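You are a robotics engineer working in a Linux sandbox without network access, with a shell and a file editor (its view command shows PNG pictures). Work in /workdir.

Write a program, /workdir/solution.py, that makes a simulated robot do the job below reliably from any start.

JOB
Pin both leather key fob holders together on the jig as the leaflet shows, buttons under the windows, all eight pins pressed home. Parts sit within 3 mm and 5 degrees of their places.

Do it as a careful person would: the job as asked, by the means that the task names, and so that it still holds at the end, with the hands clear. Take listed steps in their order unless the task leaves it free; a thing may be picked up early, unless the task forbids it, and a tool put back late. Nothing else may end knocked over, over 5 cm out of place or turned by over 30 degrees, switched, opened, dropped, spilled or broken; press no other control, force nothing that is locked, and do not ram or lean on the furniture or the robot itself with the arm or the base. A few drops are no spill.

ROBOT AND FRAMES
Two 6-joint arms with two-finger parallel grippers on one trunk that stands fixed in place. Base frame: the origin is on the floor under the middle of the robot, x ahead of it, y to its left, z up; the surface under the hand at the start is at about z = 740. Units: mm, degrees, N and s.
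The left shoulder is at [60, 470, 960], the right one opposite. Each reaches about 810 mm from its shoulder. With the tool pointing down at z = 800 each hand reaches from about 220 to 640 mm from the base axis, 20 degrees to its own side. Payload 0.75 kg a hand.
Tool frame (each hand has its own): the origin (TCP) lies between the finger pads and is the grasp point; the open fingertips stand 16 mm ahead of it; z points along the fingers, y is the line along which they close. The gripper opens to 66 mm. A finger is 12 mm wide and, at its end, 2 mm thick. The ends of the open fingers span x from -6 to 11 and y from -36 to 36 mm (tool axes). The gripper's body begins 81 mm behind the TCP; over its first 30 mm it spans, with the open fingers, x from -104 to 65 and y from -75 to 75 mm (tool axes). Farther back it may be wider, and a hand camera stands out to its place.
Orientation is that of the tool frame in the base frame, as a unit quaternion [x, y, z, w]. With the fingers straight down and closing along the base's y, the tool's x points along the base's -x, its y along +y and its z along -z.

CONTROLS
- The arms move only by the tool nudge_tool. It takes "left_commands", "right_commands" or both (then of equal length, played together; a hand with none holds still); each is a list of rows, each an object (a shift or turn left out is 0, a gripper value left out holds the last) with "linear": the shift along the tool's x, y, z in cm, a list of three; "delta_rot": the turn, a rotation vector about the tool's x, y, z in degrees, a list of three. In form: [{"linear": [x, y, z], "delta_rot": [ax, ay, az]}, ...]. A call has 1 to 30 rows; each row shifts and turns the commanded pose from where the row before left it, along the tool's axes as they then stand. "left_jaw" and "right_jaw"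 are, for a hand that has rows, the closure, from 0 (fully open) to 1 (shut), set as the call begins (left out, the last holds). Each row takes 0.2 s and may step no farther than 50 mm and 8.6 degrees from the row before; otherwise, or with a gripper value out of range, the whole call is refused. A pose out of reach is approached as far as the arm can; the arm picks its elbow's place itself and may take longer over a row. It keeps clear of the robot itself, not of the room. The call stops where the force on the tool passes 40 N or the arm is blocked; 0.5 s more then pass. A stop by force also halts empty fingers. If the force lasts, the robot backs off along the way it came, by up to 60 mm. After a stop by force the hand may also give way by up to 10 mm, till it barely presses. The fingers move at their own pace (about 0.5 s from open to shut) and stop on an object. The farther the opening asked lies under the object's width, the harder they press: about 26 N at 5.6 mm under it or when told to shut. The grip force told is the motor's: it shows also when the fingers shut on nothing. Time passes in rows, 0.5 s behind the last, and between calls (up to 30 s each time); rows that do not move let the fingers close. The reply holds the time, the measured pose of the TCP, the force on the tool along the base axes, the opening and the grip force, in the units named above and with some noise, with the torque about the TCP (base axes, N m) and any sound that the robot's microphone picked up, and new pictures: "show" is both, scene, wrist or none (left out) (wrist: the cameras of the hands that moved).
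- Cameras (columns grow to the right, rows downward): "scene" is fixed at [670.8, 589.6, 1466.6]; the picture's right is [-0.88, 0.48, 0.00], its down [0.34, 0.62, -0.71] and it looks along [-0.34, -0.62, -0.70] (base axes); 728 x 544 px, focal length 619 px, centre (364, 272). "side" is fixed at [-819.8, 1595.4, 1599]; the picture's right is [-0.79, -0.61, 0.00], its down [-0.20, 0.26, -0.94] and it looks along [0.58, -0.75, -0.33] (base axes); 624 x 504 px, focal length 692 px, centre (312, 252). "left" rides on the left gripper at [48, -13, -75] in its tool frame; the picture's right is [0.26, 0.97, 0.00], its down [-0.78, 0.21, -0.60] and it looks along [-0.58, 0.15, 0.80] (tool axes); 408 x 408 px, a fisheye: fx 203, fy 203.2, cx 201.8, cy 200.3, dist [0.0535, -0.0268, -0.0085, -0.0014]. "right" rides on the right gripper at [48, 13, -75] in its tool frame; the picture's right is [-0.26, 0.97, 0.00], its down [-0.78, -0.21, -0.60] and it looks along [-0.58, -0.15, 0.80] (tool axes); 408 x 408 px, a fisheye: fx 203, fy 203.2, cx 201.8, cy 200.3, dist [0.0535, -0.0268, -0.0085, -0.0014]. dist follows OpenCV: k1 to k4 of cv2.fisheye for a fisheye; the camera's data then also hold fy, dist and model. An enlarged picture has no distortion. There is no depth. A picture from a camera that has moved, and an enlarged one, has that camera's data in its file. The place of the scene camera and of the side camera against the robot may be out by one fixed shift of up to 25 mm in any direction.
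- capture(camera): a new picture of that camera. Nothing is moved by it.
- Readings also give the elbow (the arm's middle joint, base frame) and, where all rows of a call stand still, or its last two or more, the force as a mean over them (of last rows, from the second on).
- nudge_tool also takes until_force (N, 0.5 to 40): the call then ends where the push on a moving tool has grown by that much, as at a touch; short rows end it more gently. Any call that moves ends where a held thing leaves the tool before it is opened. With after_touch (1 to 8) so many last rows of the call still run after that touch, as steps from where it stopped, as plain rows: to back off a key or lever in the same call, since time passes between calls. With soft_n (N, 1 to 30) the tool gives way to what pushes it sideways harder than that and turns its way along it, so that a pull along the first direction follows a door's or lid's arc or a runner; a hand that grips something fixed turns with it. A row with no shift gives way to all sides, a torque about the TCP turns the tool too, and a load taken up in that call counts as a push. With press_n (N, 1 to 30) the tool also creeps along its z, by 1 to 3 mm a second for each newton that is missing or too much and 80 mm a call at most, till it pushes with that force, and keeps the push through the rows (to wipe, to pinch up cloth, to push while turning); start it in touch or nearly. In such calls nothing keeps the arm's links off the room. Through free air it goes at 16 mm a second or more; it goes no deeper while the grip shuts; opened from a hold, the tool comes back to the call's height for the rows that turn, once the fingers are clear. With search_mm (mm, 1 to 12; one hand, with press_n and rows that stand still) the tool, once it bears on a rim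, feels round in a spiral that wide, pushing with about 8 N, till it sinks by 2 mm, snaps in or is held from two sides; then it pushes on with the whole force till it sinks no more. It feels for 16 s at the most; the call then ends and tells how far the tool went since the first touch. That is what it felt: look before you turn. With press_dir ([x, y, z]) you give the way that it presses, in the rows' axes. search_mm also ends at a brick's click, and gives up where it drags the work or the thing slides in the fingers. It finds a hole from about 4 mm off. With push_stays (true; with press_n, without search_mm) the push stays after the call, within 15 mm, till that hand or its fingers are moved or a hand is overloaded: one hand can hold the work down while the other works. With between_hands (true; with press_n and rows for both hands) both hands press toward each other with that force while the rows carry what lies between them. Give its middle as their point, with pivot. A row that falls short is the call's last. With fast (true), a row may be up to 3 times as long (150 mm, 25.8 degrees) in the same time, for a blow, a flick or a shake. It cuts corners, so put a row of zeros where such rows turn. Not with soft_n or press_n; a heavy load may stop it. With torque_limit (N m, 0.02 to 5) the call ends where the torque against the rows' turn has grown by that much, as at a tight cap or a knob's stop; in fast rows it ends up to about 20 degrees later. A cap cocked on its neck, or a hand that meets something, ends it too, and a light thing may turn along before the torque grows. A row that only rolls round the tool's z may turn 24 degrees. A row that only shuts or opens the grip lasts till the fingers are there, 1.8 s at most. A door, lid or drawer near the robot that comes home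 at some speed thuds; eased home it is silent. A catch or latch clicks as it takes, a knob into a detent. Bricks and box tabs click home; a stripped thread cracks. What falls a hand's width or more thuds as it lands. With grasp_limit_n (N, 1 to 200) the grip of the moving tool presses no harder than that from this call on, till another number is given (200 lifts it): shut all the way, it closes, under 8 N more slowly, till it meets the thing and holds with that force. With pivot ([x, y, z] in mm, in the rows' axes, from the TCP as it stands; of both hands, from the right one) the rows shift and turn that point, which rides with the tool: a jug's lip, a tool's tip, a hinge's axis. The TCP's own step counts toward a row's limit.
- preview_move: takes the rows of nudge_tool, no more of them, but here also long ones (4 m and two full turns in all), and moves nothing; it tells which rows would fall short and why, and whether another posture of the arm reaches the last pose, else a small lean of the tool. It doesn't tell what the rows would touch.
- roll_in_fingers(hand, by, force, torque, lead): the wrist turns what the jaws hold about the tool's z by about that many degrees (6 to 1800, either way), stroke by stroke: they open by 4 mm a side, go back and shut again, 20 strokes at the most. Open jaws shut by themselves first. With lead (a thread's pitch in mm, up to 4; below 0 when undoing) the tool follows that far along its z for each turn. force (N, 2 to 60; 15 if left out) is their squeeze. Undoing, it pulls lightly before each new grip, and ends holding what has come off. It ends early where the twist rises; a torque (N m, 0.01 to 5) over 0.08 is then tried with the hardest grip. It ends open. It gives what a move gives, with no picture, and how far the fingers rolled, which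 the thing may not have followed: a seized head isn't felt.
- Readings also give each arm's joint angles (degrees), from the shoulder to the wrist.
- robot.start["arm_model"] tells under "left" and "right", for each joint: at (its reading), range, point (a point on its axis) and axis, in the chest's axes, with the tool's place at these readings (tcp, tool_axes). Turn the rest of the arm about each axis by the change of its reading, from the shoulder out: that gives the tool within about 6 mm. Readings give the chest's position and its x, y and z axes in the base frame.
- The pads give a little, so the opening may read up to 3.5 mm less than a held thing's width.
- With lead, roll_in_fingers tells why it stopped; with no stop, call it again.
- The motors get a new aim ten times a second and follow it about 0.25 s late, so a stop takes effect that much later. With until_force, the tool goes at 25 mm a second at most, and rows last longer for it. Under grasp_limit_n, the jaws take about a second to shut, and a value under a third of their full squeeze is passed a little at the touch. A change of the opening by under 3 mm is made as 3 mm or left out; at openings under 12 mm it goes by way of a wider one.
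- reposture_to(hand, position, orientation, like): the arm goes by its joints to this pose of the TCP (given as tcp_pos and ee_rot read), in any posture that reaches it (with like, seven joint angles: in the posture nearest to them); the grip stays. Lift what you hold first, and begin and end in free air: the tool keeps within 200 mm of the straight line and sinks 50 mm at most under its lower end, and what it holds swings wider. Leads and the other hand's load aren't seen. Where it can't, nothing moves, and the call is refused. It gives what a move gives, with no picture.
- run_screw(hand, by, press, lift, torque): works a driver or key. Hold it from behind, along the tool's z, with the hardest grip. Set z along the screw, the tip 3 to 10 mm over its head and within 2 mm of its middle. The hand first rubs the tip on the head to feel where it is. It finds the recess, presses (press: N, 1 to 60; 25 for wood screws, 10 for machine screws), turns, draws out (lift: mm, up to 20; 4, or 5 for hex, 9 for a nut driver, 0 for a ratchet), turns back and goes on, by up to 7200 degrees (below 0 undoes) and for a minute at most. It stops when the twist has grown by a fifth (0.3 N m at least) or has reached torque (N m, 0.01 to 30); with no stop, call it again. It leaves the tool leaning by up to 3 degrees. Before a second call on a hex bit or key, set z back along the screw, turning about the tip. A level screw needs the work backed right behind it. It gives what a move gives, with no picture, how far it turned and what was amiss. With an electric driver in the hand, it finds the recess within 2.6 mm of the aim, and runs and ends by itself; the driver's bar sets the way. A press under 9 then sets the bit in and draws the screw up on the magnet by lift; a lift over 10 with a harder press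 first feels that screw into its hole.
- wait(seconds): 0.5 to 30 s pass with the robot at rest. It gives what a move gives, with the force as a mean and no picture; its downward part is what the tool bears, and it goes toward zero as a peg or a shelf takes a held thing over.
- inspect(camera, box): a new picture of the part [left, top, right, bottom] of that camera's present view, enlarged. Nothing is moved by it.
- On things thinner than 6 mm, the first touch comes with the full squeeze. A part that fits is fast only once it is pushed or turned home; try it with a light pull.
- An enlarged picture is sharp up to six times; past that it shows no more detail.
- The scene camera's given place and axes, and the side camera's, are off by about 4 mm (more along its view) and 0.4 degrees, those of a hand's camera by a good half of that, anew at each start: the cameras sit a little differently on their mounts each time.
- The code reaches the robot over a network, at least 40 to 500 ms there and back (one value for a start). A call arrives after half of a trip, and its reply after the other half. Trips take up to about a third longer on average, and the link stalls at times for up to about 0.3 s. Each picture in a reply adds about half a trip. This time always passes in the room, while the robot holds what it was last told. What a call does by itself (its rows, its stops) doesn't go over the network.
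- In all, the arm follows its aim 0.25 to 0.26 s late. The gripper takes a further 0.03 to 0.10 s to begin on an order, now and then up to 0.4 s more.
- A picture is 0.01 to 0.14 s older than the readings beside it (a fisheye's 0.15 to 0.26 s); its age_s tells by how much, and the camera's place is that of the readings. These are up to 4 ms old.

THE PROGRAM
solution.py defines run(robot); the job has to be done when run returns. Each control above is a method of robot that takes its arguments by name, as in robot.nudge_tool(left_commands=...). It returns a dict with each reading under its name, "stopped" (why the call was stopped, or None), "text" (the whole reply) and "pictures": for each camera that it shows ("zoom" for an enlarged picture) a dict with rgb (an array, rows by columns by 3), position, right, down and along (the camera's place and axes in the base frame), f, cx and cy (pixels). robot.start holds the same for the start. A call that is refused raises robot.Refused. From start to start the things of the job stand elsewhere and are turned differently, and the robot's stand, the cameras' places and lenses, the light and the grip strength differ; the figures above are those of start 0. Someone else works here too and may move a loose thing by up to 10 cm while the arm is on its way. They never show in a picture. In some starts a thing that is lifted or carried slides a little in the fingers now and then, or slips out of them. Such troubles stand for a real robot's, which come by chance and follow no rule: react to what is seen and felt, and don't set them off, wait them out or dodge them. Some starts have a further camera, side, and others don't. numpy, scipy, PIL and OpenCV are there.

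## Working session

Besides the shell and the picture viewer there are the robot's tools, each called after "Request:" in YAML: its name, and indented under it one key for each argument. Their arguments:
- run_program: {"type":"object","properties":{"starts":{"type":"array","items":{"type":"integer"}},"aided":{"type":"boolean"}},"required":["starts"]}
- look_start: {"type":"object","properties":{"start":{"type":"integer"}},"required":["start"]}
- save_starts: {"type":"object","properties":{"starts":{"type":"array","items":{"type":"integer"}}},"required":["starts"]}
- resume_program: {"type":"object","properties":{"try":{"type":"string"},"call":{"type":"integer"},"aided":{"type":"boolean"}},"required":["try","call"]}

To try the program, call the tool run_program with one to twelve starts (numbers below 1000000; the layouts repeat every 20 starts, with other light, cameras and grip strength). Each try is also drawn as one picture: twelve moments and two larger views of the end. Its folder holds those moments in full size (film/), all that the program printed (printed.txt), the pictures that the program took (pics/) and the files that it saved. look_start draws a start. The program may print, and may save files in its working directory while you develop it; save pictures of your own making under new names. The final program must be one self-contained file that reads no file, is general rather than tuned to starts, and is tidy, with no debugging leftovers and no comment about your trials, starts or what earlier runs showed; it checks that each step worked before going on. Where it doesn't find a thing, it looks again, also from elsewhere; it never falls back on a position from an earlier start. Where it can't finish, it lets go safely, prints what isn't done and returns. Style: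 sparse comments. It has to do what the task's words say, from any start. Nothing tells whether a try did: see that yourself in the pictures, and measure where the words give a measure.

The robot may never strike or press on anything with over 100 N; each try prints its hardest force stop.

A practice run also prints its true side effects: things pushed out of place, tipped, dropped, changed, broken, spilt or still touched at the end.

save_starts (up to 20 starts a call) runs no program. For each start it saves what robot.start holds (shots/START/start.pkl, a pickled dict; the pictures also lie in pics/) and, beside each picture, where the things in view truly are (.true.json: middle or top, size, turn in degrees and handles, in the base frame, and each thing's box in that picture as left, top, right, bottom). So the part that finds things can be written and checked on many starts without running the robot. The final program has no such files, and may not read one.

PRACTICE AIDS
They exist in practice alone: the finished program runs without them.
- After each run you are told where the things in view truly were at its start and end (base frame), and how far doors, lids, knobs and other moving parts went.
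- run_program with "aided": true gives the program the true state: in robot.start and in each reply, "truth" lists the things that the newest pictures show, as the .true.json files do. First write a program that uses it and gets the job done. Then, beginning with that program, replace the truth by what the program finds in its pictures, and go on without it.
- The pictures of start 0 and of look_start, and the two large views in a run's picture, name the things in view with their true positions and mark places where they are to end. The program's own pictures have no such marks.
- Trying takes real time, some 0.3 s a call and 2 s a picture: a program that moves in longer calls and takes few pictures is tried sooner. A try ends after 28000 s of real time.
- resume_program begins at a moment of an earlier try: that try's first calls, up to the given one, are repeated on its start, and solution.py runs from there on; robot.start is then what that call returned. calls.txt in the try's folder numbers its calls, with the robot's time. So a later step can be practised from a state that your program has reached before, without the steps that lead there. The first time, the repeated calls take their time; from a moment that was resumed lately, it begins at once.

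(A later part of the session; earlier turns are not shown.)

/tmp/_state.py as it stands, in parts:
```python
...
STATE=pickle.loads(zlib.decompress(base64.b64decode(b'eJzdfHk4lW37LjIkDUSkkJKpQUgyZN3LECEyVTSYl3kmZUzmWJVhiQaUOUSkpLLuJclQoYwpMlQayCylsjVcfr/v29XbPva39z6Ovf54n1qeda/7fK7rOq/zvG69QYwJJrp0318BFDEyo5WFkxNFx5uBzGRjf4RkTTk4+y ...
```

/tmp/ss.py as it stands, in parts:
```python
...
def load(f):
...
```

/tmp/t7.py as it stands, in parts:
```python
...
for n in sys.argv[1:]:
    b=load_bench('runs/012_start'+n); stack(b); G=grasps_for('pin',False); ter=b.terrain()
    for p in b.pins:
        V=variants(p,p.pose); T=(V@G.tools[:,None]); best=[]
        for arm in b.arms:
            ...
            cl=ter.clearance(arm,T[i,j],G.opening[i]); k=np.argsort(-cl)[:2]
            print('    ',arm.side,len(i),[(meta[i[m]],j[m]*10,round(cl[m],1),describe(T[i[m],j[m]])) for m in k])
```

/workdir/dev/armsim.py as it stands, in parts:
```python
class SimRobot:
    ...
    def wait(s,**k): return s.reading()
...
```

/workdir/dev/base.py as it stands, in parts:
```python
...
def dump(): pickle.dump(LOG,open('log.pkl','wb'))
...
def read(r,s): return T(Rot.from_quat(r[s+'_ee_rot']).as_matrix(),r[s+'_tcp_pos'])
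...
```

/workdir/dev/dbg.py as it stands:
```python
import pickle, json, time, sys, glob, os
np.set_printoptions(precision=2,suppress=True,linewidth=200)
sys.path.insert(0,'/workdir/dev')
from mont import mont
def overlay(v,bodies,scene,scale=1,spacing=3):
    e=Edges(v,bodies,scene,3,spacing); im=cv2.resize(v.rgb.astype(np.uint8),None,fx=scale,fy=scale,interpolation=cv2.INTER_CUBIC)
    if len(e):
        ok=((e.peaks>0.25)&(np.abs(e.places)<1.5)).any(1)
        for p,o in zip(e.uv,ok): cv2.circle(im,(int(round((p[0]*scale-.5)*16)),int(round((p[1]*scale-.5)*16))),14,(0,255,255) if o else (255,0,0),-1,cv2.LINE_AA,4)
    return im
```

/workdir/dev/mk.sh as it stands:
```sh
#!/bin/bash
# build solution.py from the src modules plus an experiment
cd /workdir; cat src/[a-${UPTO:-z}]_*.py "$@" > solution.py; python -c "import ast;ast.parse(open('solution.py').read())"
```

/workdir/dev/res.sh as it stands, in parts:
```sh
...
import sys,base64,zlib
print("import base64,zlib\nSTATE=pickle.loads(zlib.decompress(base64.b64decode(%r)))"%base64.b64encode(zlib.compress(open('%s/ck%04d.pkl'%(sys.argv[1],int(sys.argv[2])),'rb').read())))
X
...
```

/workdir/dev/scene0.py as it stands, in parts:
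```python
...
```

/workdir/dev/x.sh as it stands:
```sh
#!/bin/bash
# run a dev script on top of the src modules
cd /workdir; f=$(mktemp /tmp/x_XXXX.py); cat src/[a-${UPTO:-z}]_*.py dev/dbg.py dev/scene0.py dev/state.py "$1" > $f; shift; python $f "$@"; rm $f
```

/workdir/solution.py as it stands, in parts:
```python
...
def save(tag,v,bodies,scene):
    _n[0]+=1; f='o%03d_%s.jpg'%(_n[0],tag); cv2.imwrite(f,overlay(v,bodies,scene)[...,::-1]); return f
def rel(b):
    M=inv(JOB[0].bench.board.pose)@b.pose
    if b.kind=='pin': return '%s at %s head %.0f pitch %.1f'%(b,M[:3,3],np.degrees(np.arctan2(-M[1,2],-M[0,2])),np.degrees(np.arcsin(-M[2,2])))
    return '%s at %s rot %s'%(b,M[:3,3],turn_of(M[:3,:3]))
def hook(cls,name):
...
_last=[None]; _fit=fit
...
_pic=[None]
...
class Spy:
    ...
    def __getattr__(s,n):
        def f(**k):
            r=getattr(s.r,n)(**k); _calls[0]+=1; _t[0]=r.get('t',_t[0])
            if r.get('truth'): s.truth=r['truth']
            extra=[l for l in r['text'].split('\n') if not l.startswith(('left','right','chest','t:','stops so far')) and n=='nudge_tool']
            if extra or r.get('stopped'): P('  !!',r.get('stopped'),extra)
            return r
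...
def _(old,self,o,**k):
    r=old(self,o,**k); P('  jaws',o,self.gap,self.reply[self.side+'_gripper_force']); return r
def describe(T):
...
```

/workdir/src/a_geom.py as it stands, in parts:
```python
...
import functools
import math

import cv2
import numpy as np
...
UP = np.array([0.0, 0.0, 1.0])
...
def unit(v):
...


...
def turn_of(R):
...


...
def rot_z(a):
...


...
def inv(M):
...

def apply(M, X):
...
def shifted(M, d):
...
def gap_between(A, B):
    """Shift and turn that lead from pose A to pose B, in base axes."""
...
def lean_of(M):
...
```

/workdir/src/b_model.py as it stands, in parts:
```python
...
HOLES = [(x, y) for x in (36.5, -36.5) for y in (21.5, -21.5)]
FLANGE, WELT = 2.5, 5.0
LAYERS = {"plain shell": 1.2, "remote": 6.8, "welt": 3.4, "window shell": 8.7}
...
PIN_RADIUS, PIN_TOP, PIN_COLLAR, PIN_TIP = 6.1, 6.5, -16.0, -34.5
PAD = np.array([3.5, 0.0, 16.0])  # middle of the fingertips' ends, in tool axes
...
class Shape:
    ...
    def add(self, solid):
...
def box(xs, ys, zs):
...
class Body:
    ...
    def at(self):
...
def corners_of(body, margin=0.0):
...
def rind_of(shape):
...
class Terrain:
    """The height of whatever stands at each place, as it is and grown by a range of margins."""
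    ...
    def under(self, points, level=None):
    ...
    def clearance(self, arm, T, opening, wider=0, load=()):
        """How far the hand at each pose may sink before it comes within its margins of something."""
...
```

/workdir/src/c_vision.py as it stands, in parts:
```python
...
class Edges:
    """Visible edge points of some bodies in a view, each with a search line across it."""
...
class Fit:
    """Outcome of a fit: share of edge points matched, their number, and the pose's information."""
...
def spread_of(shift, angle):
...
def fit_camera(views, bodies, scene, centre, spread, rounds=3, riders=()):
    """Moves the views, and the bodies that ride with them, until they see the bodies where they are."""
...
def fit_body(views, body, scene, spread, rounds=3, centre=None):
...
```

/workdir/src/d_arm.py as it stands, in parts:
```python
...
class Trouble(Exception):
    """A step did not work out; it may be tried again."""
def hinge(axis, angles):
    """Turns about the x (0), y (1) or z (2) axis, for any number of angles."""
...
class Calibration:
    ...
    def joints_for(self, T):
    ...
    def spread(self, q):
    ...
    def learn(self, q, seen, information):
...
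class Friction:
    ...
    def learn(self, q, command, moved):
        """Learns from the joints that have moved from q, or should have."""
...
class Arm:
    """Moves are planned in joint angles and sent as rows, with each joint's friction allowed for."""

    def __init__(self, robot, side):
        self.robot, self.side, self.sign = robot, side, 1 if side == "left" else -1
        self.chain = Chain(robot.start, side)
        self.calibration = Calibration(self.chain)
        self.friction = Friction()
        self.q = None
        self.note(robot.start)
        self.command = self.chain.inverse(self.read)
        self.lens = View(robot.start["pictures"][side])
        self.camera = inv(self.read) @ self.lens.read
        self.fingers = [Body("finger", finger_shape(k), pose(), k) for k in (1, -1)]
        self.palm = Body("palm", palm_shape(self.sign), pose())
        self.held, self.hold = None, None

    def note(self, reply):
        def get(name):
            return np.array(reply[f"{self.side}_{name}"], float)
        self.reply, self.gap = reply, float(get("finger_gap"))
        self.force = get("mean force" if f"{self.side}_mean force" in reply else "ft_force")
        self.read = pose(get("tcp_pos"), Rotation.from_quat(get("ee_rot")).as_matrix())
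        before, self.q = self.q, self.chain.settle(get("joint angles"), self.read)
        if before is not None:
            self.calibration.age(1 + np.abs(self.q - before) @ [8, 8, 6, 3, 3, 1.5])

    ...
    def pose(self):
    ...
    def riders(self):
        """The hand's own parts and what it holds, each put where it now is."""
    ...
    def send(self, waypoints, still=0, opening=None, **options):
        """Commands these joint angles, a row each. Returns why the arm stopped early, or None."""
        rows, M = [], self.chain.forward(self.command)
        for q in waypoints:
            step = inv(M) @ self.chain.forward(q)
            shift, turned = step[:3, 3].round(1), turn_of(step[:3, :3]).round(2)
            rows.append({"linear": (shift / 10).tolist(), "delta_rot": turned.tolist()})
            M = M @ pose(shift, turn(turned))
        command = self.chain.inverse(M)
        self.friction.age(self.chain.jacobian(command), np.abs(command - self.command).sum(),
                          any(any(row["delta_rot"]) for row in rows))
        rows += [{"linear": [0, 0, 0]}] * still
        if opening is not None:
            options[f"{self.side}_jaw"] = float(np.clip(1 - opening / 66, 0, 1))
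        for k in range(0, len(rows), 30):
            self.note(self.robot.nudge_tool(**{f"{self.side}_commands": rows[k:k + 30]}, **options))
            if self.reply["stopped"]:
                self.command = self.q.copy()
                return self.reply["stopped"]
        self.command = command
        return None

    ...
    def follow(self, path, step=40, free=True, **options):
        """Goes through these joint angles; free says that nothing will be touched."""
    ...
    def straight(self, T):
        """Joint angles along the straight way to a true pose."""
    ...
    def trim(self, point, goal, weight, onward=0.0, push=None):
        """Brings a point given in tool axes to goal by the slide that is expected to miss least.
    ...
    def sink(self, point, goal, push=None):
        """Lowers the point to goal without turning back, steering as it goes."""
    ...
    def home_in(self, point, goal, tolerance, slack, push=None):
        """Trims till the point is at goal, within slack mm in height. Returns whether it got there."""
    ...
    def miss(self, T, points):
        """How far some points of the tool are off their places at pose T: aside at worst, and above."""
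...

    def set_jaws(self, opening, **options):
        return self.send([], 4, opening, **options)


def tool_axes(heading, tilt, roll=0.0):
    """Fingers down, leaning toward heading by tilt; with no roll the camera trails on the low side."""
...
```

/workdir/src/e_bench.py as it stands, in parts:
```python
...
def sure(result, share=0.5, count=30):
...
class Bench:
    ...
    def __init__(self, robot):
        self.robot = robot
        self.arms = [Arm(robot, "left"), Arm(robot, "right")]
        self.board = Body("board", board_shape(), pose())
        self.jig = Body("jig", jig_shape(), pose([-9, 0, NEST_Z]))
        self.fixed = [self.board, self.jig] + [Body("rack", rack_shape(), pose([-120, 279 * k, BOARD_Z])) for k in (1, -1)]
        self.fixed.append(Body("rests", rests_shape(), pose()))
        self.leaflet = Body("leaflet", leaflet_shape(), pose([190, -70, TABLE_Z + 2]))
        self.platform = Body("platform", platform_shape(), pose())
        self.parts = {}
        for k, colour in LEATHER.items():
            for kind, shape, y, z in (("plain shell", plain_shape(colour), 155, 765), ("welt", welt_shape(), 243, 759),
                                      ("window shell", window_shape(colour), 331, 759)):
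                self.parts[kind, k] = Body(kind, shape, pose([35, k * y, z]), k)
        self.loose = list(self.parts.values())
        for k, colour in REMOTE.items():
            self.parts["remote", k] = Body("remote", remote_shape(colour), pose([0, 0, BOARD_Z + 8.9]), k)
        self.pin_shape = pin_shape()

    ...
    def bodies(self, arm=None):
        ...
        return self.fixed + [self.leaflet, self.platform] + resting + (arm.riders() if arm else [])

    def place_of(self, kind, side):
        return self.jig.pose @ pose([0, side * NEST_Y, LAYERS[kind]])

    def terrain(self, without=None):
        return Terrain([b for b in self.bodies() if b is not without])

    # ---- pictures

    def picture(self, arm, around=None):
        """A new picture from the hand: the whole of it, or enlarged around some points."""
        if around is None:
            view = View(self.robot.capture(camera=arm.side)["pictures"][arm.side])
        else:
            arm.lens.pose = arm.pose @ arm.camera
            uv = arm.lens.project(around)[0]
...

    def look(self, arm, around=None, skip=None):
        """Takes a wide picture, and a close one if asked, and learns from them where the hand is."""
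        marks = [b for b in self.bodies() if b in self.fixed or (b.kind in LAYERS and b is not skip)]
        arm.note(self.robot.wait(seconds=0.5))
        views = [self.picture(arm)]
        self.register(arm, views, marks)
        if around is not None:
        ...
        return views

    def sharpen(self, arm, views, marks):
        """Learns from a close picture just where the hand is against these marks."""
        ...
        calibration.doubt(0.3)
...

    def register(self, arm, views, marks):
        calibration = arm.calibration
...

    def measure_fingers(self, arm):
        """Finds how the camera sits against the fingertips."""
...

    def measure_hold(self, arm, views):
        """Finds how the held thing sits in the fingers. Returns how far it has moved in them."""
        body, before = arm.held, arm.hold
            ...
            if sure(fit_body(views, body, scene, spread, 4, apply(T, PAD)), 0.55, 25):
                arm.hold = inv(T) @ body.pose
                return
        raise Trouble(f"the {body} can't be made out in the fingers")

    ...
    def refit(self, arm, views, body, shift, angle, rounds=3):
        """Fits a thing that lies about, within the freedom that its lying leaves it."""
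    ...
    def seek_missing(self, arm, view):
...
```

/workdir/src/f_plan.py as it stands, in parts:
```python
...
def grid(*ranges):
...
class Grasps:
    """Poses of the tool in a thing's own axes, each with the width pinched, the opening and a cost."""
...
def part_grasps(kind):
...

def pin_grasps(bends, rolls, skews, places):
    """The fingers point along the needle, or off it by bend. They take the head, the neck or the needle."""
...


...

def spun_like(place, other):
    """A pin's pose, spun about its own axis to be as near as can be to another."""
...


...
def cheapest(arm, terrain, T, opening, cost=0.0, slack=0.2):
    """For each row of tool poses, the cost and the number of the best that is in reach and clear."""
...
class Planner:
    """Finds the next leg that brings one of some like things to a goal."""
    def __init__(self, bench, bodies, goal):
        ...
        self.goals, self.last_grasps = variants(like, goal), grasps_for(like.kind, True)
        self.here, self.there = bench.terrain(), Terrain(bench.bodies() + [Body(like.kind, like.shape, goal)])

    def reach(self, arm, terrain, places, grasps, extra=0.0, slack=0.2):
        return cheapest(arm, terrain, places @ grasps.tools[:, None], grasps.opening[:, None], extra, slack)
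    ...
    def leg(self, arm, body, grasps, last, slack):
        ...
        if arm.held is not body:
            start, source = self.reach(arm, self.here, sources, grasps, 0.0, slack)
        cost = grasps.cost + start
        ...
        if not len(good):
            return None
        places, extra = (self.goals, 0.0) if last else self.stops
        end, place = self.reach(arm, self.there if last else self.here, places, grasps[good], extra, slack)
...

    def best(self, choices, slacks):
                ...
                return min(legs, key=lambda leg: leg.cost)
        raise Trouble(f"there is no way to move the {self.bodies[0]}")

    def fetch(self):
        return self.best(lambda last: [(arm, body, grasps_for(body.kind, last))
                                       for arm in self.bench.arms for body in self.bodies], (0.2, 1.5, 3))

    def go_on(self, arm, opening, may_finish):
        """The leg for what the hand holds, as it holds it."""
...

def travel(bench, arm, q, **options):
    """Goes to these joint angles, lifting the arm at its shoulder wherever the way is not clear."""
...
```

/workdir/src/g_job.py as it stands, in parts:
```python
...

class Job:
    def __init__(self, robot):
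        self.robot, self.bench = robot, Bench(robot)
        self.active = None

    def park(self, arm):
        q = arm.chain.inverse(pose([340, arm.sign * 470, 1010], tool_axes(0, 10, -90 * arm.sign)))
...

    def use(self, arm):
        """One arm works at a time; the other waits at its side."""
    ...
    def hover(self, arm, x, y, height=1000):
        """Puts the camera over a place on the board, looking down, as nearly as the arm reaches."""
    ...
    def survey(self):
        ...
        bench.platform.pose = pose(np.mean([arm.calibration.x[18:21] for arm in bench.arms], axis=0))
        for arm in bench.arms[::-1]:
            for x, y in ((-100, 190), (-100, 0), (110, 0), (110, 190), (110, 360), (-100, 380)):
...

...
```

```bash
cd /workdir && sed -i 's/; ter=b.terrain()$//; s/^        V=variants(p,p.pose);/        ter=b.terrain(p); V=variants(p,p.pose);/; s/j\[m\]\*10,round(cl\[m\],1)/int(j[m]*10),round(float(cl[m]),1)/; s/(meta\[i\[m\]\]/(str(meta[i[m]].astype(int))/' /tmp/t7.py && time dev/x.sh /tmp/t7.py 0 1 3 4 7 11 12 13
```

```text
0 [-176.   61.  746.] head -73 pitch -0 [inf inf]
     left 5806 [('[ 76 180 -30   1   0]', 330, -6.9, 'head  -77 tilt  12 camz -0.2'), ('[ 76   0 -30   1   0]', 330, -7.0, 'head  -77 tilt  12 camz 0.2')]
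     right 3650 [('[135   0 -30   0   1]', 310, -6.3, 'head   93 tilt  39 camz -0.5'), ('[135   0 -30   0   0]', 320, -6.6, 'head  106 tilt  38 camz -0.5')]
0 [-177.   11.  746.] head 89 pitch 0 [18.1 15.7]
0 [ 63.  48. 758.] head -52 pitch 0 [inf inf]
     left 1502 [('[ 45 180  30   1   0]', 60, -0.8, 'head  -77 tilt  43 camz -0.4'), ('[ 45 180  30   1   1]', 60, -2.8, 'head  -77 tilt  43 camz -0.4')]
     right 1128 [('[90  0 30  2  1]', 0, -9.8, 'head   37 tilt  30 camz 0.0'), ('[90  0 30  2  0]', 0, -9.8, 'head   37 tilt  30 camz 0.0')]
0 [-178.  297.  746.] head -48 pitch 0 [inf inf]
     left 9264 [('[120 180 -30   0   1]', 330, -8.5, 'head  139 tilt  26 camz 0.4'), ('[135   0 -30   0   1]', 330, -10.4, 'head  143 tilt  39 camz -0.6')]
1 [-179.  -10.  746.] head 76 pitch 0 [inf inf]
     left 3444 [('[135 180  30   1   0]', 70, -0.9, 'head  -71 tilt  47 camz 0.2'), ('[ 90   0 -30   1   0]', 330, -1.9, 'head   76 tilt   0 camz 0.0')]
     right 6284 [('[ 76 180  30   1   0]', 30, -1.9, 'head   79 tilt  12 camz -0.2'), ('[ 90   0 -30   1   0]', 330, -1.9, 'head   76 tilt   0 camz 0.0')]
1 [-110. -190.  758.] head 157 pitch 0 [ inf 14.1]
1 [-141.  303.  758.] head -124 pitch -0 [15.1  inf]
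3 [ 125. -155.  746.] head -76 pitch -0 [ inf 21.1]
4 [-180.  102.  746.] head -62 pitch -0 [inf inf]
     left 6670 [('[120   0 -30   0   0]', 310, -2.0, 'head   88 tilt  30 camz -0.3'), ('[120 180 -30   0   0]', 310, -2.3, 'head   88 tilt  30 camz 0.3')]
     right 3136 [('[120   0 -30   0   0]', 310, -2.0, 'head   88 tilt  30 camz -0.3'), ('[120 180 -30   0   0]', 310, -2.3, 'head   88 tilt  30 camz 0.3')]
4 [ -96. -248.  758.] head -104 pitch -0 [ inf 19.2]
7 [ -97. -264.  758.] head 69 pitch 0 [ inf 16.1]
12 [-173.  183.  747.] head 88 pitch 25 [15.4 16.6]
12 [-173. -287.  746.] head -88 pitch 0 [inf inf]
     right 9442 [('[ 68 180  30   2   0]', 30, -4.4, 'head  -82 tilt  19 camz -0.3'), ('[ 90   0 -15   2   0]', 340, -4.6, 'head    2 tilt   5 camz 0.0')]
13 [148. 279. 746.] head 6 pitch -0 [inf inf]
     left 290 [('[ 45 180 -15   0   0]', 350, -0.4, 'head   -5 tilt  44 camz -0.7'), ('[ 45 180 -15   0   1]', 350, -0.4, 'head   -5 tilt  44 camz -0.7')]
13 [ 60. -64. 758.] head 7 pitch 0 [inf inf]
     right 1134 [('[ 60 180   0   2   1]', 320, -3.9, 'head   55 tilt  49 camz -0.4'), ('[ 60 180   0   2   0]', 320, -3.9, 'head   55 tilt  49 camz -0.4')]
real	0m55.220s
user	0m50.028s
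sys	0m3.643s
```

```bash
cd /workdir && python - <<'X'
s=open('src/f_plan.py').read()
a=s.index("def pin_grasps"); b=s.index("def spun_like")
s=s[:a]+'''def pin_grasps(bends, rolls):
    """The fingers take the head, and point along the needle or off it by bend."""
    bend, roll, depth, wide = grid(bends, rolls, (3.2, 2), (1, 0))
    R = hinge(1, 180 - bend) @ hinge(2, roll)
    cost = np.abs(bend - 58) / 15 + 2 * (3.2 - depth) + 2 * (1 - wide)
    return Grasps(pose(-np.einsum("nij,nj->ni", R, PAD - np.outer(depth, UP)), R), 12.2, np.where(wide, 23, 17), cost)


@functools.lru_cache(None)
def grasps_for(kind, last_leg):
    if kind != "pin":
        return part_grasps(kind)
    if last_leg:
        return pin_grasps((35, 45, 52, 60), [180])
    return pin_grasps((35, 45, 52, 60, 68, 76, 90, 105, 120, 135, 150), (0, 180))


def touches(rolls):
    """The shut fingertips from all sides, with their lowest point on the origin."""
    heading, tilt, roll = grid(range(0, 360, 15), range(0, 51, 10), rolls)
    R = tool_axes(heading, tilt, roll)
    lowest = PAD - np.sign(R[:, 2].round(3)) * [5, 1.5, 0]
    return Grasps(pose(-np.einsum("nij,nj->ni", R, lowest), R), 0, 0, np.abs(tilt - 12) / 15 + np.abs(roll - 180) / 90)


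'''+s[b:]
s=s.replace('''        self.here, self.there = bench.terrain(), Terrain(bench.bodies() + [Body(like.kind, like.shape, goal)])
''','''        self.here, self.there = bench.terrain(), Terrain(bench.bodies() + [Body(like.kind, like.shape, goal)])
        self.around = {body: bench.terrain(body) if body.kind == "pin" else self.here for body in bodies}
''')
s=s.replace("self.reach(arm, self.here, sources, grasps, 0.0, slack)","self.reach(arm, self.around[body], sources, grasps, 0.0, slack)")
s=s.replace('''        raise Trouble(f"there is no way to move the {self.bodies[0]}")
''','''        return None
''')
s=s.replace("(0.2, 1.5, 3))","(0.2, 0.8))")
s=s.replace('''def travel(''','''def best_touch(bench, terrain, points, rolls):
    """The cost, the arm and the pose about the origin for shut fingertips that can touch all these points."""
    tips, found = touches(rolls), []
    for arm in bench.arms:
        cost = tips.cost + sum(cheapest(arm, terrain, shifted(tips.tools, p)[:, None], 0)[0] for p in points)
        found.append((cost.min(), arm, tips.tools[cost.argmin()]))
    return min(found, key=lambda f: f[0])


def plan_drag(bench, body, avoid):
    """How a fingertip on a hemmed-in thing can draw it into the open: cost, arm, tool, start and shift."""
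    terrain, rind = bench.terrain(body), apply(body.pose, rind_of(body.shape))
    knob = apply(body.pose, [-10 * (body.kind == "remote"), 0, 0])
    top = rind[np.argmax(rind[:, 2] - 0.15 * np.linalg.norm(rind[:, :2] - knob[:2], axis=1))]
    options, floor = [], rind[:, 2].min()
    for shift in hinge(2, np.arange(0.0, 360, 30))[:, :, 0] * 28:
        blocked = max((terrain.under(rind + k * shift) - rind[:, 2]).max() for k in (0.2, 0.4, 0.7))
        near = [np.minimum(terrain.under(knob + k * shift, level) - floor, 25) for k in (0.5, 0.9) for level in (5, 6, 7)]
        tried = sum(np.dot(unit(shift), unit(other)) > 0.8 for other in avoid)
        options.append((4 * np.clip(blocked - 1, 0, 8) + np.abs(near).mean() + 6 * tried + shift[0] / 28, shift))
    found = []
    for worth, shift in sorted(options, key=lambda o: o[0])[:3]:
        cost, arm, tool = best_touch(bench, terrain, [top, top + shift], (90, 180, 270))
        found.append((cost + worth, arm, tool, top, shift))
    return min(found, key=lambda f: f[0])


def travel(''')
open('src/f_plan.py','w').write(s)

s=open('src/e_bench.py').read()
a=s.index("    def look(self"); b=s.index("    def sharpen")
s=s[:a]+'''    def look(self, arm, around=None, skip=None, insist=True):
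        """Takes a wide picture, and a close one if asked, and learns from them where the hand is."""
        marks = [b for b in self.bodies() if b in self.fixed or (b.kind in LAYERS and b is not skip)]
        arm.note(self.robot.wait(seconds=0.5))
        views = [self.picture(arm)]
        if not self.register(arm, views, marks, (0.7, 4, 10) if insist else (0.7, 2)) and insist:
            raise Trouble(f"the {arm.side} camera can't make out the bench")
        if around is not None:
            views.append(self.picture(arm, around() if callable(around) else around))
        return views

'''+s[b:]
a=s.index("    def register"); b=s.index("    def measure_fingers")
s=s[:a]+'''    def register(self, arm, views, marks, doubts):
        calibration = arm.calibration
        for doubt in doubts:
            calibration.doubt(doubt)
            scene, T = self.bodies(arm), arm.pose
            result = fit_camera(views, marks, scene, T[:3, 3], calibration.spread(arm.q), 4, arm.riders())
            if sure(result, 0.45, 60) or sure(result, 0.8, 30):
                calibration.learn(arm.q, views[0].pose @ inv(arm.camera), result.information)
                return True
            for view in views:
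                view.pose = T @ arm.camera
        return False

'''+s[b:]
s=s.replace('''        """Finds how the held thing sits in the fingers. Returns how far it has moved in them."""''','''        """Finds how the held thing sits in the fingers. Returns whether it could."""''')
s=s.replace('''                arm.hold = inv(T) @ body.pose
                return
        raise Trouble(f"the {body} can't be made out in the fingers")''','''                arm.hold = inv(T) @ body.pose
                return True
        return False''')
open('src/e_bench.py','w').write(s)

s=open('src/g_job.py').read()
a=s.index("def spun_like"); b=s.index("class Job")
s=s[:a]+'''GATES = {"plain shell": 5.5, "remote": 7, "welt": 11, "window shell": 8}  # how high a part is lined up
HOVER = 14
TIP = np.array([0, 0, PIN_TIP])
NEEDLE, SNAP = PIN_COLLAR - PIN_TIP, 4.5
LOOKOUTS = [(-100, 190), (-100, 0), (110, 0), (110, 190), (110, 360), (-100, 380), (0, 100), (-190, 300), (0, 480)]


'''+s[b:]
a=s.index("        for arm in bench.arms[::-1]:")
s=s[:a]+'''        self.search()

    def search(self, enough=None, near=None):
        """Looks for what is missing, round where it was last seen and then all over the bench."""
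        bench = self.bench
        places = [(x, k * y, k) for k in (-1, 1) for x, y in LOOKOUTS]
        if near is not None:
            x, y, _ = apply(inv(bench.board.pose), near)
            places = [(x + dx, y + dy, self.active.sign) for dx, dy in ((-20, 0), (-70, -70), (-70, 70), (60, 0))] + places
        for x, y, sign in places:
            if enough() if enough else not bench.missing and len(bench.pins) == 8:
                return
            arm = bench.arms[sign < 0]
            self.hover(arm, x, y, 960)
            bench.seek_missing(arm, bench.look(arm, insist=False)[0])

    def lose(self, body, why):
        self.bench.loose.remove(body)
        self.lost_at = body.at
        raise Trouble(f"the {body} {why}")

    # ---- steering

    def line_up(self, arm, T, points, gate, tolerance):
        """Brings points of the tool to gate mm over their places at T, always coming from above."""
        centre = np.mean(points, axis=0)
        for n in range(5):
            aside, above = arm.miss(T, points)
            if aside < tolerance + 0.05 * n and abs(above - gate) < 1.2:
                return
            turned = np.linalg.norm(gap_between(arm.pose, T)[3:] * [0.4, 0.4, 1])
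            if above < gate + 1 + aside or turned > tolerance + 0.3:
                path = arm.straight(shifted(T, (gate + 22) * UP)) + [arm.calibration.joints_for(shifted(T, (gate + 13) * UP))]
                if arm.follow(path, free=above > gate - 2):
                    raise Trouble(f"the {arm.side} hand met something")
            arm.sink(centre, apply(T, centre) + gate * UP)

    def steer(self, arm, see, gate, tolerance):
        """Lines the hand up till new pictures agree. see() gives its goal, and the points of it that matter."""
        for n in range(7):
            T, points = see()
            aside, above = arm.miss(T, points)
            if aside < tolerance + 0.4 + 0.06 * n and abs(above - gate) < 2.5:
                return T, points
            self.line_up(arm, T, points, gate, tolerance)
        raise Trouble(f"the {arm.side} hand could not be lined up")

    def rise(self, arm, height=25):
        start = arm.pose
        arm.follow([arm.calibration.joints_for(shifted(start, h * UP)) for h in np.linspace(0, height, 4)[1:]], free=False)

    def push(self, arm, point, goal, limit):
        """Pushes the point straight down toward goal, harder as it is held up, to the force that limit(height) allows.

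        Returns how high over goal it got.
        """
        force, above = 0.0, (apply(arm.pose, point) - goal)[2]
        for _ in range(30):
            if above < 0.6 or force > limit(above):
                break
            arm.trim(point, goal + max(above - 2.5, -1) * UP, 0.9, 0.7, force)
            before, above = above, (apply(arm.pose, point) - goal)[2]
            if before - above < 0.9:
                force += 1.5 + 0.15 * force
        for force in np.arange(force - 12, 0, -12).tolist() + [0] * (force > 2):
            arm.trim(point, goal + above * UP, 0.9, 0, force)
        return above

    # ---- picking up and putting down

    def spy(self, arm, body):
        """Looks at a thing that lies under the hand, and brings its pose up to date."""
        views, before = self.bench.look(arm, lambda: corners_of(body, 4), body, False), body.pose
        for shift, angle in ((3, 4), (7, 12)):
            if sure(self.bench.refit(arm, views, body, shift, angle, 4), 0.5, 30):
                body.pose = spun_like(body.pose, before) if body.kind == "pin" else body.pose
                return
            body.pose = before
        self.lose(body, "is no longer where it was")

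    def pick(self, leg):
        bench, arm, body, tool, opening = self.bench, leg.arm, leg.body, leg.grasp.tools, leg.grasp.opening
        self.use(arm)
        body.pose, terrain = leg.source, bench.terrain(body)
        gate = np.clip(1 - bench.terrain().clearance(arm, (body.pose @ tool)[None], opening, 4)[0], 5, 22)
        travel(bench, arm, arm.calibration.joints_for(shifted(body.pose @ tool, (gate + HOVER) * UP)), opening=opening)

        def see():
            self.spy(arm, body)
            if np.isinf(cheapest(arm, terrain, (body.pose @ tool)[None, None], opening, slack=3)[0][0]):
                raise Trouble(f"the {body} has shifted")
            return body.pose @ tool, [PAD + [0, k * opening / 3, 0] for k in (1, -1)]

        tolerance = min(0.3 * (opening - leg.grasp.width), 1.2)
        T, _ = self.steer(arm, see, gate, tolerance)
        arm.sink(PAD, apply(T, PAD) + 0.3 * UP, 0)
        arm.home_in(PAD, apply(T, PAD), tolerance, 0.6, 0)
        arm.set_jaws(0)
        if abs(arm.gap + 1.5 - leg.grasp.width) > 3:
            arm.set_jaws(opening)
            raise Trouble(f"the fingers missed the {body}")
        arm.held, arm.hold, self.opening = body, inv(arm.pose) @ body.pose, opening
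        arm.hold[1, 3] = inv(tool)[1, 3]
        self.rise(arm)

    def watch(self, arm, leg, lift, points, marks):
        """Carries the held thing to lift mm over its place; returns a function that sees where the hand must go."""
        bench, body = self.bench, arm.held
        travel(bench, arm, arm.calibration.joints_for(shifted(leg.place @ inv(arm.hold), (lift + HOVER) * UP)))
        terrain = bench.terrain()

        def see():
            views = bench.look(arm, lambda: np.vstack([corners_of(arm.riders()[-1], 4), marks]), insist=leg.last)
            seen = bench.measure_hold(arm, views)
            if leg.last:
                if not seen:
                    raise Trouble(f"the {body} can't be made out in the fingers")
                bench.sharpen(arm, views, [b for b in bench.bodies() if b.kind != "pin"])
            T = leg.place @ inv(arm.hold)
            if np.isinf(cheapest(arm, terrain, T[None, None], self.opening, slack=12 - 9 * leg.last)[0][0]):
                raise Trouble(f"the {body} has slid in the fingers")
            return T, apply(arm.hold, points)
        return see

    def release(self, arm):
        arm.riders()
        arm.set_jaws(self.opening)
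        arm.held = None
        self.rise(arm)

    def put(self, leg):
        arm, body = leg.arm, leg.body
        gate, tolerance = (GATES[body.kind], 0.45) if leg.last else (6, 2)
        corners = [(x, y, 0) for x, y in HOLES] if leg.last else [(0, 0, 0)]
        see = self.watch(arm, leg, gate, corners, corners_of(Body(body.kind, body.shape, leg.place), 4))
        for n in range(4):
            T, points = self.steer(arm, see, gate, tolerance)
            centre = np.mean(points, axis=0)
            arm.sink(centre, apply(T, centre) + 0.6 * UP, 0)
            aside, above = arm.miss(T, points)
            if n == 3 or (aside < tolerance + 0.15 + 0.1 * n and above < 2):
                break
            self.line_up(arm, T, points, gate, tolerance)
        self.release(arm)
        body.pose = shifted(body.pose, (leg.place[2, 3] - body.at[2]) * UP)
        if leg.last:
            self.examine(arm, body)

    def examine(self, arm, body):
        """Measures how a part sits on the jig."""
        bench, before = self.bench, body.pose
        views = bench.look(arm, corners_of(body, 6), body)
        bench.sharpen(arm, views, bench.fixed)
        for shift, angle in ((1.5, 2), (5, 8)):
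            if sure(fit_body(views, body, bench.bodies(arm), spread_of(shift, angle), 4), 0.6, 100):
                return
            body.pose = before
        self.lose(body, "is not where it was put")

    def drag(self, bodies):
        """Draws one of these things into the open with a fingertip on its top."""
        bench = self.bench
        plans = [(plan_drag(bench, body, self.drags.get(body, [])), body) for body in bodies]
        (cost, arm, tool, top, shift), body = min(plans, key=lambda p: p[0][0])
        if np.isinf(cost):
            raise Trouble(f"the {body} is out of reach")
        self.drags.setdefault(body, []).append(shift)
        self.use(arm)
        travel(bench, arm, arm.calibration.joints_for(shifted(tool, top + 20 * UP)), opening=40)
        point, before = inv(tool)[:3, 3], body.at
        self.spy(arm, body)
        top = top + body.at - before
        arm.set_jaws(0)
        self.line_up(arm, shifted(tool, top), [point], 2, 1)
        arm.trim(point, top, 1, 0, 2.5)
        for k in (0.25, 0.5, 0.75, 1):
            arm.trim(point, top + k * shift, 1, 0, 2.5)
        self.rise(arm)
        arm.set_jaws(40)
        body.pose = shifted(body.pose, 0.6 * shift)
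        self.spy(arm, body)

    def next_leg(self, bodies, goal, may_finish=True):
        """Has one of these things in hand, and returns where it goes next."""
        arm = self.active
        if arm.held:
            leg = Planner(self.bench, [arm.held], goal).go_on(arm, self.opening, may_finish)
            if leg is None:
                raise Trouble(f"there is no place for the {arm.held}")
            return leg
        leg = Planner(self.bench, bodies, goal).fetch()
        if leg is None:
            self.drag(bodies)
        else:
            self.pick(leg)
        return leg

    def recover(self, trouble):
        """After a step that went wrong: gets clear, and notes whether the hand has lost its load."""
        arm = self.active
        print(f"Trying again: {trouble}.")
        arm.note(self.robot.wait(seconds=0.5))
        if arm.held and arm.gap < 4:
            self.lost_at = arm.riders()[-1].at
            self.bench.loose.remove(arm.held)
            arm.held = None
        self.rise(arm, 15)

    # ---- the leaflet's steps

    def seated(self, body, tolerance):
        place = self.bench.place_of(body.kind, body.side)
        corners = [(x, y, 0) for x, y in HOLES]
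        off = apply(body.pose, corners) - apply(place, corners)
        aside = np.hypot(off[:, 0], off[:, 1]).max()
        if body.kind == "remote":
            return aside < 3.5 and off[:, 2].mean() < 0.9 and lean_of(body.pose) < 3.5
        return aside < (1.6 if body.kind == "plain shell" else tolerance) and off[:, 2].max() < 2

    def lay(self, body):
        bench, goal, puts, troubles = self.bench, self.bench.place_of(body.kind, body.side), 0, 0
        for _ in range(16):
            try:
                self.search(lambda: body in bench.loose, self.lost_at)
                if body not in bench.loose:
                    break
                leg = self.next_leg([body], goal, troubles < 3)
                if leg:
                    self.put(leg)
                    puts, troubles = puts + leg.last, 0
                    if leg.last and self.seated(body, 0.75 + 0.15 * puts):
                        return
            except Trouble as trouble:
                troubles += 1
                self.recover(trouble)
        raise Trouble(f"the {body} could not be laid on the jig")

    def home_of(self, hole):
        side, x, y = hole
        return self.bench.place_of("window shell", side) @ pose([x, y, FLANGE - PIN_COLLAR])

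    def insert(self, leg, hole, aim):
        """Feeds the held pin into its hole with a light push, and lets go once it is through the leather."""
        bench, arm, pin, home = self.bench, leg.arm, leg.body, self.home_of(hole)
        layers = [bench.parts[kind, hole[0]] for kind in ("plain shell", "welt", "window shell")]
        middle = np.average([apply(b.pose, [*hole[1:], 0]) for b in layers], 0, (1, 2, 3))
        mouth = np.r_[middle[:2] + aim, home[2, 3] + PIN_COLLAR]
        leg.place = shifted(leg.place, mouth - apply(home, PIN_COLLAR * UP))
        see = self.watch(arm, leg, NEEDLE - SNAP + 2, [TIP], mouth + box((-16, 16), (-16, 16), [0]))
        _, (tip,) = self.steer(arm, see, NEEDLE - SNAP + 2, 0.35)
        above = self.push(arm, tip, mouth - (NEEDLE - SNAP) * UP, lambda left: 5.5 if left > 11.5 else 7.5)
        if above > 4.5:
            raise Trouble(f"the pin was held up {NEEDLE - SNAP - above:.0f} mm into its hole")
        self.release(arm)
        pin.pose = spun_like(shifted(home, (SNAP + max(above, 0)) * UP), pin.pose)
        views = bench.look(arm, corners_of(pin, 10), pin)
        result = fit_body(views, pin, bench.bodies(arm), spread_of([0.5, 0.5, 3], [2, 2, 0.01]), 4, mouth)
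        if not sure(result, 0.5, 30) or math.dist(apply(pin.pose, TIP)[:2], mouth[:2]) > 2.5:
            self.lose(pin, "does not stand in its hole")
        self.pinned[hole] = pin

    def pin_up(self):
        bench = self.bench
        tries = {(side, x, y): 0 for x, y in HOLES for side in (1, -1)}
        troubles = 0

        def spare():
            return [pin for pin in bench.pins if pin not in self.pinned.values()]

        for _ in range(80):
            holes = [hole for hole in tries if hole not in self.pinned]
            if not holes:
                return
            try:
                if not self.active.held and (self.lost_at is not None or not spare()):
                    self.search(None, self.lost_at)
                    self.lost_at = None
                if not spare():
                    break
                hole = min(holes, key=lambda h: tries[h] // 3)
                leg = self.next_leg(spare(), shifted(self.home_of(hole), SNAP * UP), troubles < 4)
                if leg and leg.last:
                    n, tries[hole] = tries[hole], tries[hole] + 1
                    self.insert(leg, hole, 0.7 * (n > 1) * rot_z(137 * n)[:2, 0])
                elif leg:
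                    self.put(leg)
                troubles = 0
            except Trouble as trouble:
                troubles += 1
                self.recover(trouble)
        raise Trouble(f"{8 - len(self.pinned)} of the pins could not be set")

    def press(self, hole):
        """Presses a pin home with the shut fingertips."""
        bench, pin, home = self.bench, self.pinned[hole], self.home_of(hole)
        end = apply(home, PIN_TOP * UP)
        top = end + (pin.at - home[:3, 3])[2] * UP
        _, arm, tool = best_touch(bench, bench.terrain(pin), [end], [180])
        self.use(arm)
        point = inv(tool)[:3, 3]
        travel(bench, arm, arm.calibration.joints_for(shifted(tool, top + HOVER * UP)), opening=0)
        bench.look(arm)
        self.line_up(arm, shifted(tool, top), [point], 2, 0.8)
        arm.sounds.clear()
        above = self.push(arm, point, end - 3 * UP, lambda left: 0 if "snap" in arm.sounds and left < 5 else 33) - 3
        self.rise(arm)
        if above > 1.8:
            pin.pose = shifted(home, above * UP)
            raise Trouble(f"a pin stands {above:.0f} mm proud")
        pin.pose = home
        if above < -2.2 and "snap" not in arm.sounds:
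            self.lose(self.pinned.pop(hole), "is not in its hole")
        self.pressed.add(hole)

    def work(self):
        self.survey()
        for kind in LAYERS:
            for side in (1, -1):
                self.lay(self.bench.parts[kind, side])
        for _ in range(4):
            self.pin_up()
            for hole in sorted(self.pinned.keys() - self.pressed):
                try:
                    self.press(hole)
                except Trouble as trouble:
                    self.recover(trouble)
            if len(self.pressed) == 8:
                return
        raise Trouble(f"{8 - len(self.pressed)} of the pins could not be pressed home")
'''
s=s.replace('''        self.active = None

''','''        self.active, self.opening, self.lost_at = None, 66, None
        self.pinned, self.pressed, self.drags = {}, set(), {}

''',1)
open('src/g_job.py','w').write(s)

s=open('src/d_arm.py').read()
s=s.replace("        self.q = None\n        self.note","        self.q, self.sounds = None, set()\n        self.note")
s=s.replace('''        self.reply, self.gap = reply, float(get("finger_gap"))
''','''        self.reply, self.gap = reply, float(get("finger_gap"))
        self.sounds.update(re.findall(r"\\w+", " ".join(re.findall(r"heard:.*", reply.get("text", "")))))
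''')
open('src/d_arm.py','w').write(s)
s=open('src/a_geom.py').read()
s=s.replace("import math\n","import math\nimport re\n")
open('src/a_geom.py','w').write(s)
X
cat > dev/hooks.py <<'X'


# ==== dev hooks
import pickle, time, traceback, functools
np.set_printoptions(precision=2,suppress=True,linewidth=220)
_out=open('dbg.txt','w'); _n=[0]; JOB=[None]; _calls=[0]; _t=[0]; _pic=[None]; _last=[None]
def P(*a): print('[%d]'%_calls[0],*[round(float(x),2) if isinstance(x,(float,np.floating)) else x for x in a],file=_out,flush=True)
def overlay(v,bodies,scene,spacing=3):
    e=Edges(v,bodies,scene,3,spacing); im=v.rgb.astype(np.uint8).copy()
    if len(e):
        ok=((e.peaks>0.25)&(np.abs(e.places)<1.5)).any(1)
        for p,o in zip(e.uv,ok): cv2.circle(im,(int(round((p[0]-.5)*16)),int(round((p[1]-.5)*16))),11,(0,255,255) if o else (255,0,0),-1,cv2.LINE_AA,4)
    return im
def save(tag,v,bodies,scene):
    _n[0]+=1; f='o%03d_%s.jpg'%(_n[0],tag); cv2.imwrite(f,overlay(v,bodies,scene+[b for b in bodies if b not in scene])[...,::-1]); return f
def rel(b):
    M=inv(JOB[0].bench.board.pose)@b.pose
    if b.kind=='pin': return '%s at %s head %.0f pitch %.1f'%(b,M[:3,3].round(1),np.degrees(np.arctan2(-M[1,2],-M[0,2])),np.degrees(np.arcsin(-np.clip(M[2,2],-1,1))))
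    return '%s at %s rot %s'%(b,M[:3,3].round(1),turn_of(M[:3,:3]).round(1))
def describe(T):
    z=T[:3,2]; return 'head %.0f tilt %.0f camz %.1f yz %.1f'%(np.degrees(np.arctan2(z[1],z[0])),np.degrees(np.arccos(-z[2])),T[2,0],T[2,1])
def sh(): return '%.2f/%d'%(_last[0].share,_last[0].count)
def hook(cls,name):
    def deco(f):
        old=getattr(cls,name); setattr(cls,name,lambda *a,**k:f(old,*a,**k)); return f
    return deco
_fit=fit
def fit(*a,**k):
    _last[0]=_fit(*a,**k); return _last[0]
class Spy:
    def __init__(s,r): s.r=r; s.start=r.start; s.Refused=r.Refused; s.truth=r.start.get('truth')
    def __getattr__(s,n):
        def f(**k):
            r=getattr(s.r,n)(**k); _calls[0]+=1; _t[0]=r.get('t',_t[0])
            if r.get('truth'): s.truth=r['truth']
            extra=[l for l in r['text'].split('\n') if not l.startswith(('left','right','chest','t:','stops so far')) and n in ('nudge_tool','wait')]
            if extra or r.get('stopped'): P('  !!',r.get('stopped'),extra)
            return r
        return f
@hook(Bench,'register')
def _(old,self,arm,views,marks,*a):
    T=arm.pose; r=old(self,arm,views,marks,*a); g=gap_between(T,arm.pose)
    P('    reg' if r else '    REGFAIL',arm.side,g,sh(),save('reg',views[0],marks,self.bodies(arm)) if not r or np.abs(g[:3]).max()>2.5 else ''); return r
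@hook(Bench,'picture')
def _(old,self,arm,around=None):
    _pic[0]=old(self,arm,around); return _pic[0]
@hook(Bench,'measure_fingers')
def _(old,self,arm):
    c=arm.camera
    try: old(self,arm)
    finally: P('fingers',gap_between(c,arm.camera),sh(),save('fing',_pic[0],arm.fingers,self.bodies(arm)))
@hook(Bench,'confirm')
def _(old,self,arm,body,place,wide):
    ok=old(self,arm,body,place,wide); sc=self.bodies(arm)
    r=fit_body([_pic[0]],body,sc,spread_of(.001,.001),1) if ok else Fit()
    P(' confirm',ok,rel(body) if ok else '%s %s'%(body,place[:3,3]-self.board.at),'%.2f/%d'%(r.share,r.count),save('conf',_pic[0],[body] if ok else [self.board],sc)); return ok
@hook(Bench,'measure_hold')
def _(old,self,arm,views):
    h=arm.hold; r=old(self,arm,views)
    P('    hold' if r else '    HOLDFAIL',gap_between(h,arm.hold),sh(),'gap',arm.gap,save('hold',views[-1],[arm.held]+self.fixed+[b for b in self.loose if b.kind=='window shell' and arm.held.kind=='pin'],self.bodies(arm))); return r
@hook(Bench,'sharpen')
def _(old,self,arm,views,marks):
    T=arm.pose; old(self,arm,views,marks); P('    sharp',gap_between(T,arm.pose),sh())
@hook(Bench,'refit')
def _(old,self,arm,views,body,*a):
    M=body.pose; r=old(self,arm,views,body,*a)
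    if len(views)>1: P('    refit',gap_between(M,body.pose),sh(),save('refit',views[-1],[body]+arm.fingers,self.bodies(arm)))
    return r
@hook(Arm,'home_in')
def _(old,self,point,goal,*a,**k):
    m=apply(self.pose,point)-goal; n=_calls[0]; r=old(self,point,goal,*a,**k); P('    home_in',m,'->',apply(self.pose,point)-goal,_calls[0]-n,'calls',r); return r
@hook(Arm,'sink')
def _(old,self,point,goal,*a):
    m=apply(self.pose,point)-goal; n=_calls[0]; r=old(self,point,goal,*a); P('    sink',a,m,'->',apply(self.pose,point)-goal,_calls[0]-n,'calls'); return r
@hook(Arm,'trim')
def _(old,self,point,goal,w,o=0,push=None):
    old(self,point,goal,w,o,push)
    if _pushing[0] is not None: P('      push',push,apply(self.pose,point)-_pushing[0][0],'dF',(self.force-_pushing[0][1]).round())
_pushing=[None]
@hook(Job,'push')
def _(old,self,arm,point,goal,limit):
    _pushing[0]=(goal,arm.force)
    try: r=old(self,arm,point,goal,limit)
    finally: _pushing[0]=None
    P('  PUSHED',r); return r
@hook(Job,'steer')
def _(old,self,arm,*a):
    T,pts=old(self,arm,*a); P('   steered',np.array(arm.miss(T,pts)),gap_between(T,arm.pose)[3:]); return T,pts
@hook(Arm,'set_jaws')
def _(old,self,o,**k):
    r=old(self,o,**k); P('    jaws',o,self.gap,self.reply[self.side+'_gripper_force']); return r
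@hook(Job,'pick')
def _(old,self,L):
    P('PICK',L.arm.side,rel(L.body),describe(L.source@L.grasp.tools),'open',L.grasp.opening,'cost',L.cost,'last',L.last); return old(self,L)
@hook(Job,'put')
def _(old,self,L):
    P('PUT',L.body,'last' if L.last else 'STOP %s'%(L.place[:3,3]-self.bench.board.at).round(),describe(L.place@inv(L.arm.hold))); return old(self,L)
@hook(Job,'insert')
def _(old,self,L,hole,aim):
    P('INSERT',hole,aim,describe(L.place@inv(L.arm.hold))); _pic[0]=None
    try: old(self,L,hole,aim)
    finally:
        if not L.arm.held: P('RESULT pin',L.body.at-self.home_of(hole)[:3,3],'lean',lean_of(L.body.pose),sh(),save('pin',_pic[0],[L.body],self.bench.bodies(L.arm)))
@hook(Job,'examine')
def _(old,self,arm,body):
    try: old(self,arm,body)
    finally: P('RESULT',body,gap_between(self.bench.place_of(body.kind,body.side),body.pose),sh(),save('result',_pic[0],[body,self.bench.jig],self.bench.bodies(arm)))
@hook(Job,'press')
def _(old,self,hole):
    P('PRESS',hole); old(self,hole)
@hook(Job,'drag')
def _(old,self,bodies):
    P('DRAG',[rel(b) for b in bodies])
    try: old(self,bodies)
    finally: P('DRAGGED',[(rel(b),self.drags[b][-1].round()) for b in bodies if b in self.drags],describe(self.active.pose))
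@hook(Job,'recover')
def _(old,self,t):
    P('TROUBLE',t); old(self,t)
@hook(Job,'hover')
def _(old,self,arm,*a):
    P('  hover',arm.side,np.round(a)); old(self,arm,*a)
@hook(Job,'next_leg')
def _(old,self,*a):
    snapshot(self); return old(self,*a)
def snapshot(job):
    b=job.bench; ix=b.loose.index
    st=dict(call=_calls[0],fixed=[x.pose for x in b.fixed],leaflet=b.leaflet.pose,platform=b.platform.pose,
      loose=[(x.kind,x.side,x.pose) for x in b.loose],active=b.arms.index(job.active) if job.active else None,
      pinned={h:ix(p) for h,p in job.pinned.items()},pressed=job.pressed,opening=job.opening,
      arms=[dict(x=a.calibration.x,P=a.calibration.P,camera=a.camera,friction=dict(a.friction.__dict__),command=a.command,chain=dict(a.chain.__dict__),
                 lens={k:v for k,v in a.lens.__dict__.items() if k!='rgb'},held=ix(a.held) if a.held else None,hold=a.hold) for a in b.arms])
    pickle.dump(st,open('ck%04d.pkl'%_calls[0],'wb'))
def restore(robot,st):
    spy=Spy(robot); start=dict(robot.start); _calls[0]=st['call']
    dummy=dict(rgb=np.zeros((408,408,3)),f=200,cx=200,cy=200,right=[1,0,0],down=[0,1,0],along=[0,0,1],position=[0,0,0])
    start['pictures']={'left':dummy,'right':dummy}; spy.start=start
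    job=JOB[0]=Job(spy); b=job.bench
    for x,M in zip(b.fixed,st['fixed']): x.pose=M
    b.leaflet.pose,b.platform.pose,b.loose=st['leaflet'],st['platform'],[]
    for k,s,M in st['loose']:
        x=Body('pin',b.pin_shape,M,s) if k=='pin' else b.parts[k,s]; x.pose=M; b.loose.append(x)
    for a,d in zip(b.arms,st['arms']):
        a.chain.__dict__.update(d['chain']); a.lens.__dict__.update(d['lens']); a.q=None; a.note(start)
        a.calibration.x,a.calibration.P,a.camera,a.command,a.hold=d['x'],d['P'],d['camera'],d['command'],d['hold']; a.friction.__dict__.update(d['friction'] if 'gearing' in d['friction'] else {})
        a.held=None if d['held'] is None else b.loose[d['held']]
    job.active=None if st['active'] is None else b.arms[st['active']]
    job.pinned={h:b.loose[i] for h,i in st.get('pinned',{}).items()}; job.pressed=set(st.get('pressed',())); job.opening=st.get('opening',66)
    return job
X
cat > dev/e_all.py <<'X'
def run(robot):
    t=time.process_time()
    if 'STATE' in globals():
        job=restore(robot,STATE); job.survey=lambda:None; lay=job.lay
        job.lay=lambda b:None if b in job.bench.loose and b is not job.active.held and job.seated(b,2) else lay(b)
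    else: job=JOB[0]=Job(Spy(robot))
    try:
        job.work(); P('DONE'); job.park(job.active)
    except Exception: P('FAILED',traceback.format_exc())
    P('cpu',time.process_time()-t,'t',_t[0])
X
dev/mk.sh dev/hooks.py dev/e_all.py
```

```text
(no output)
```

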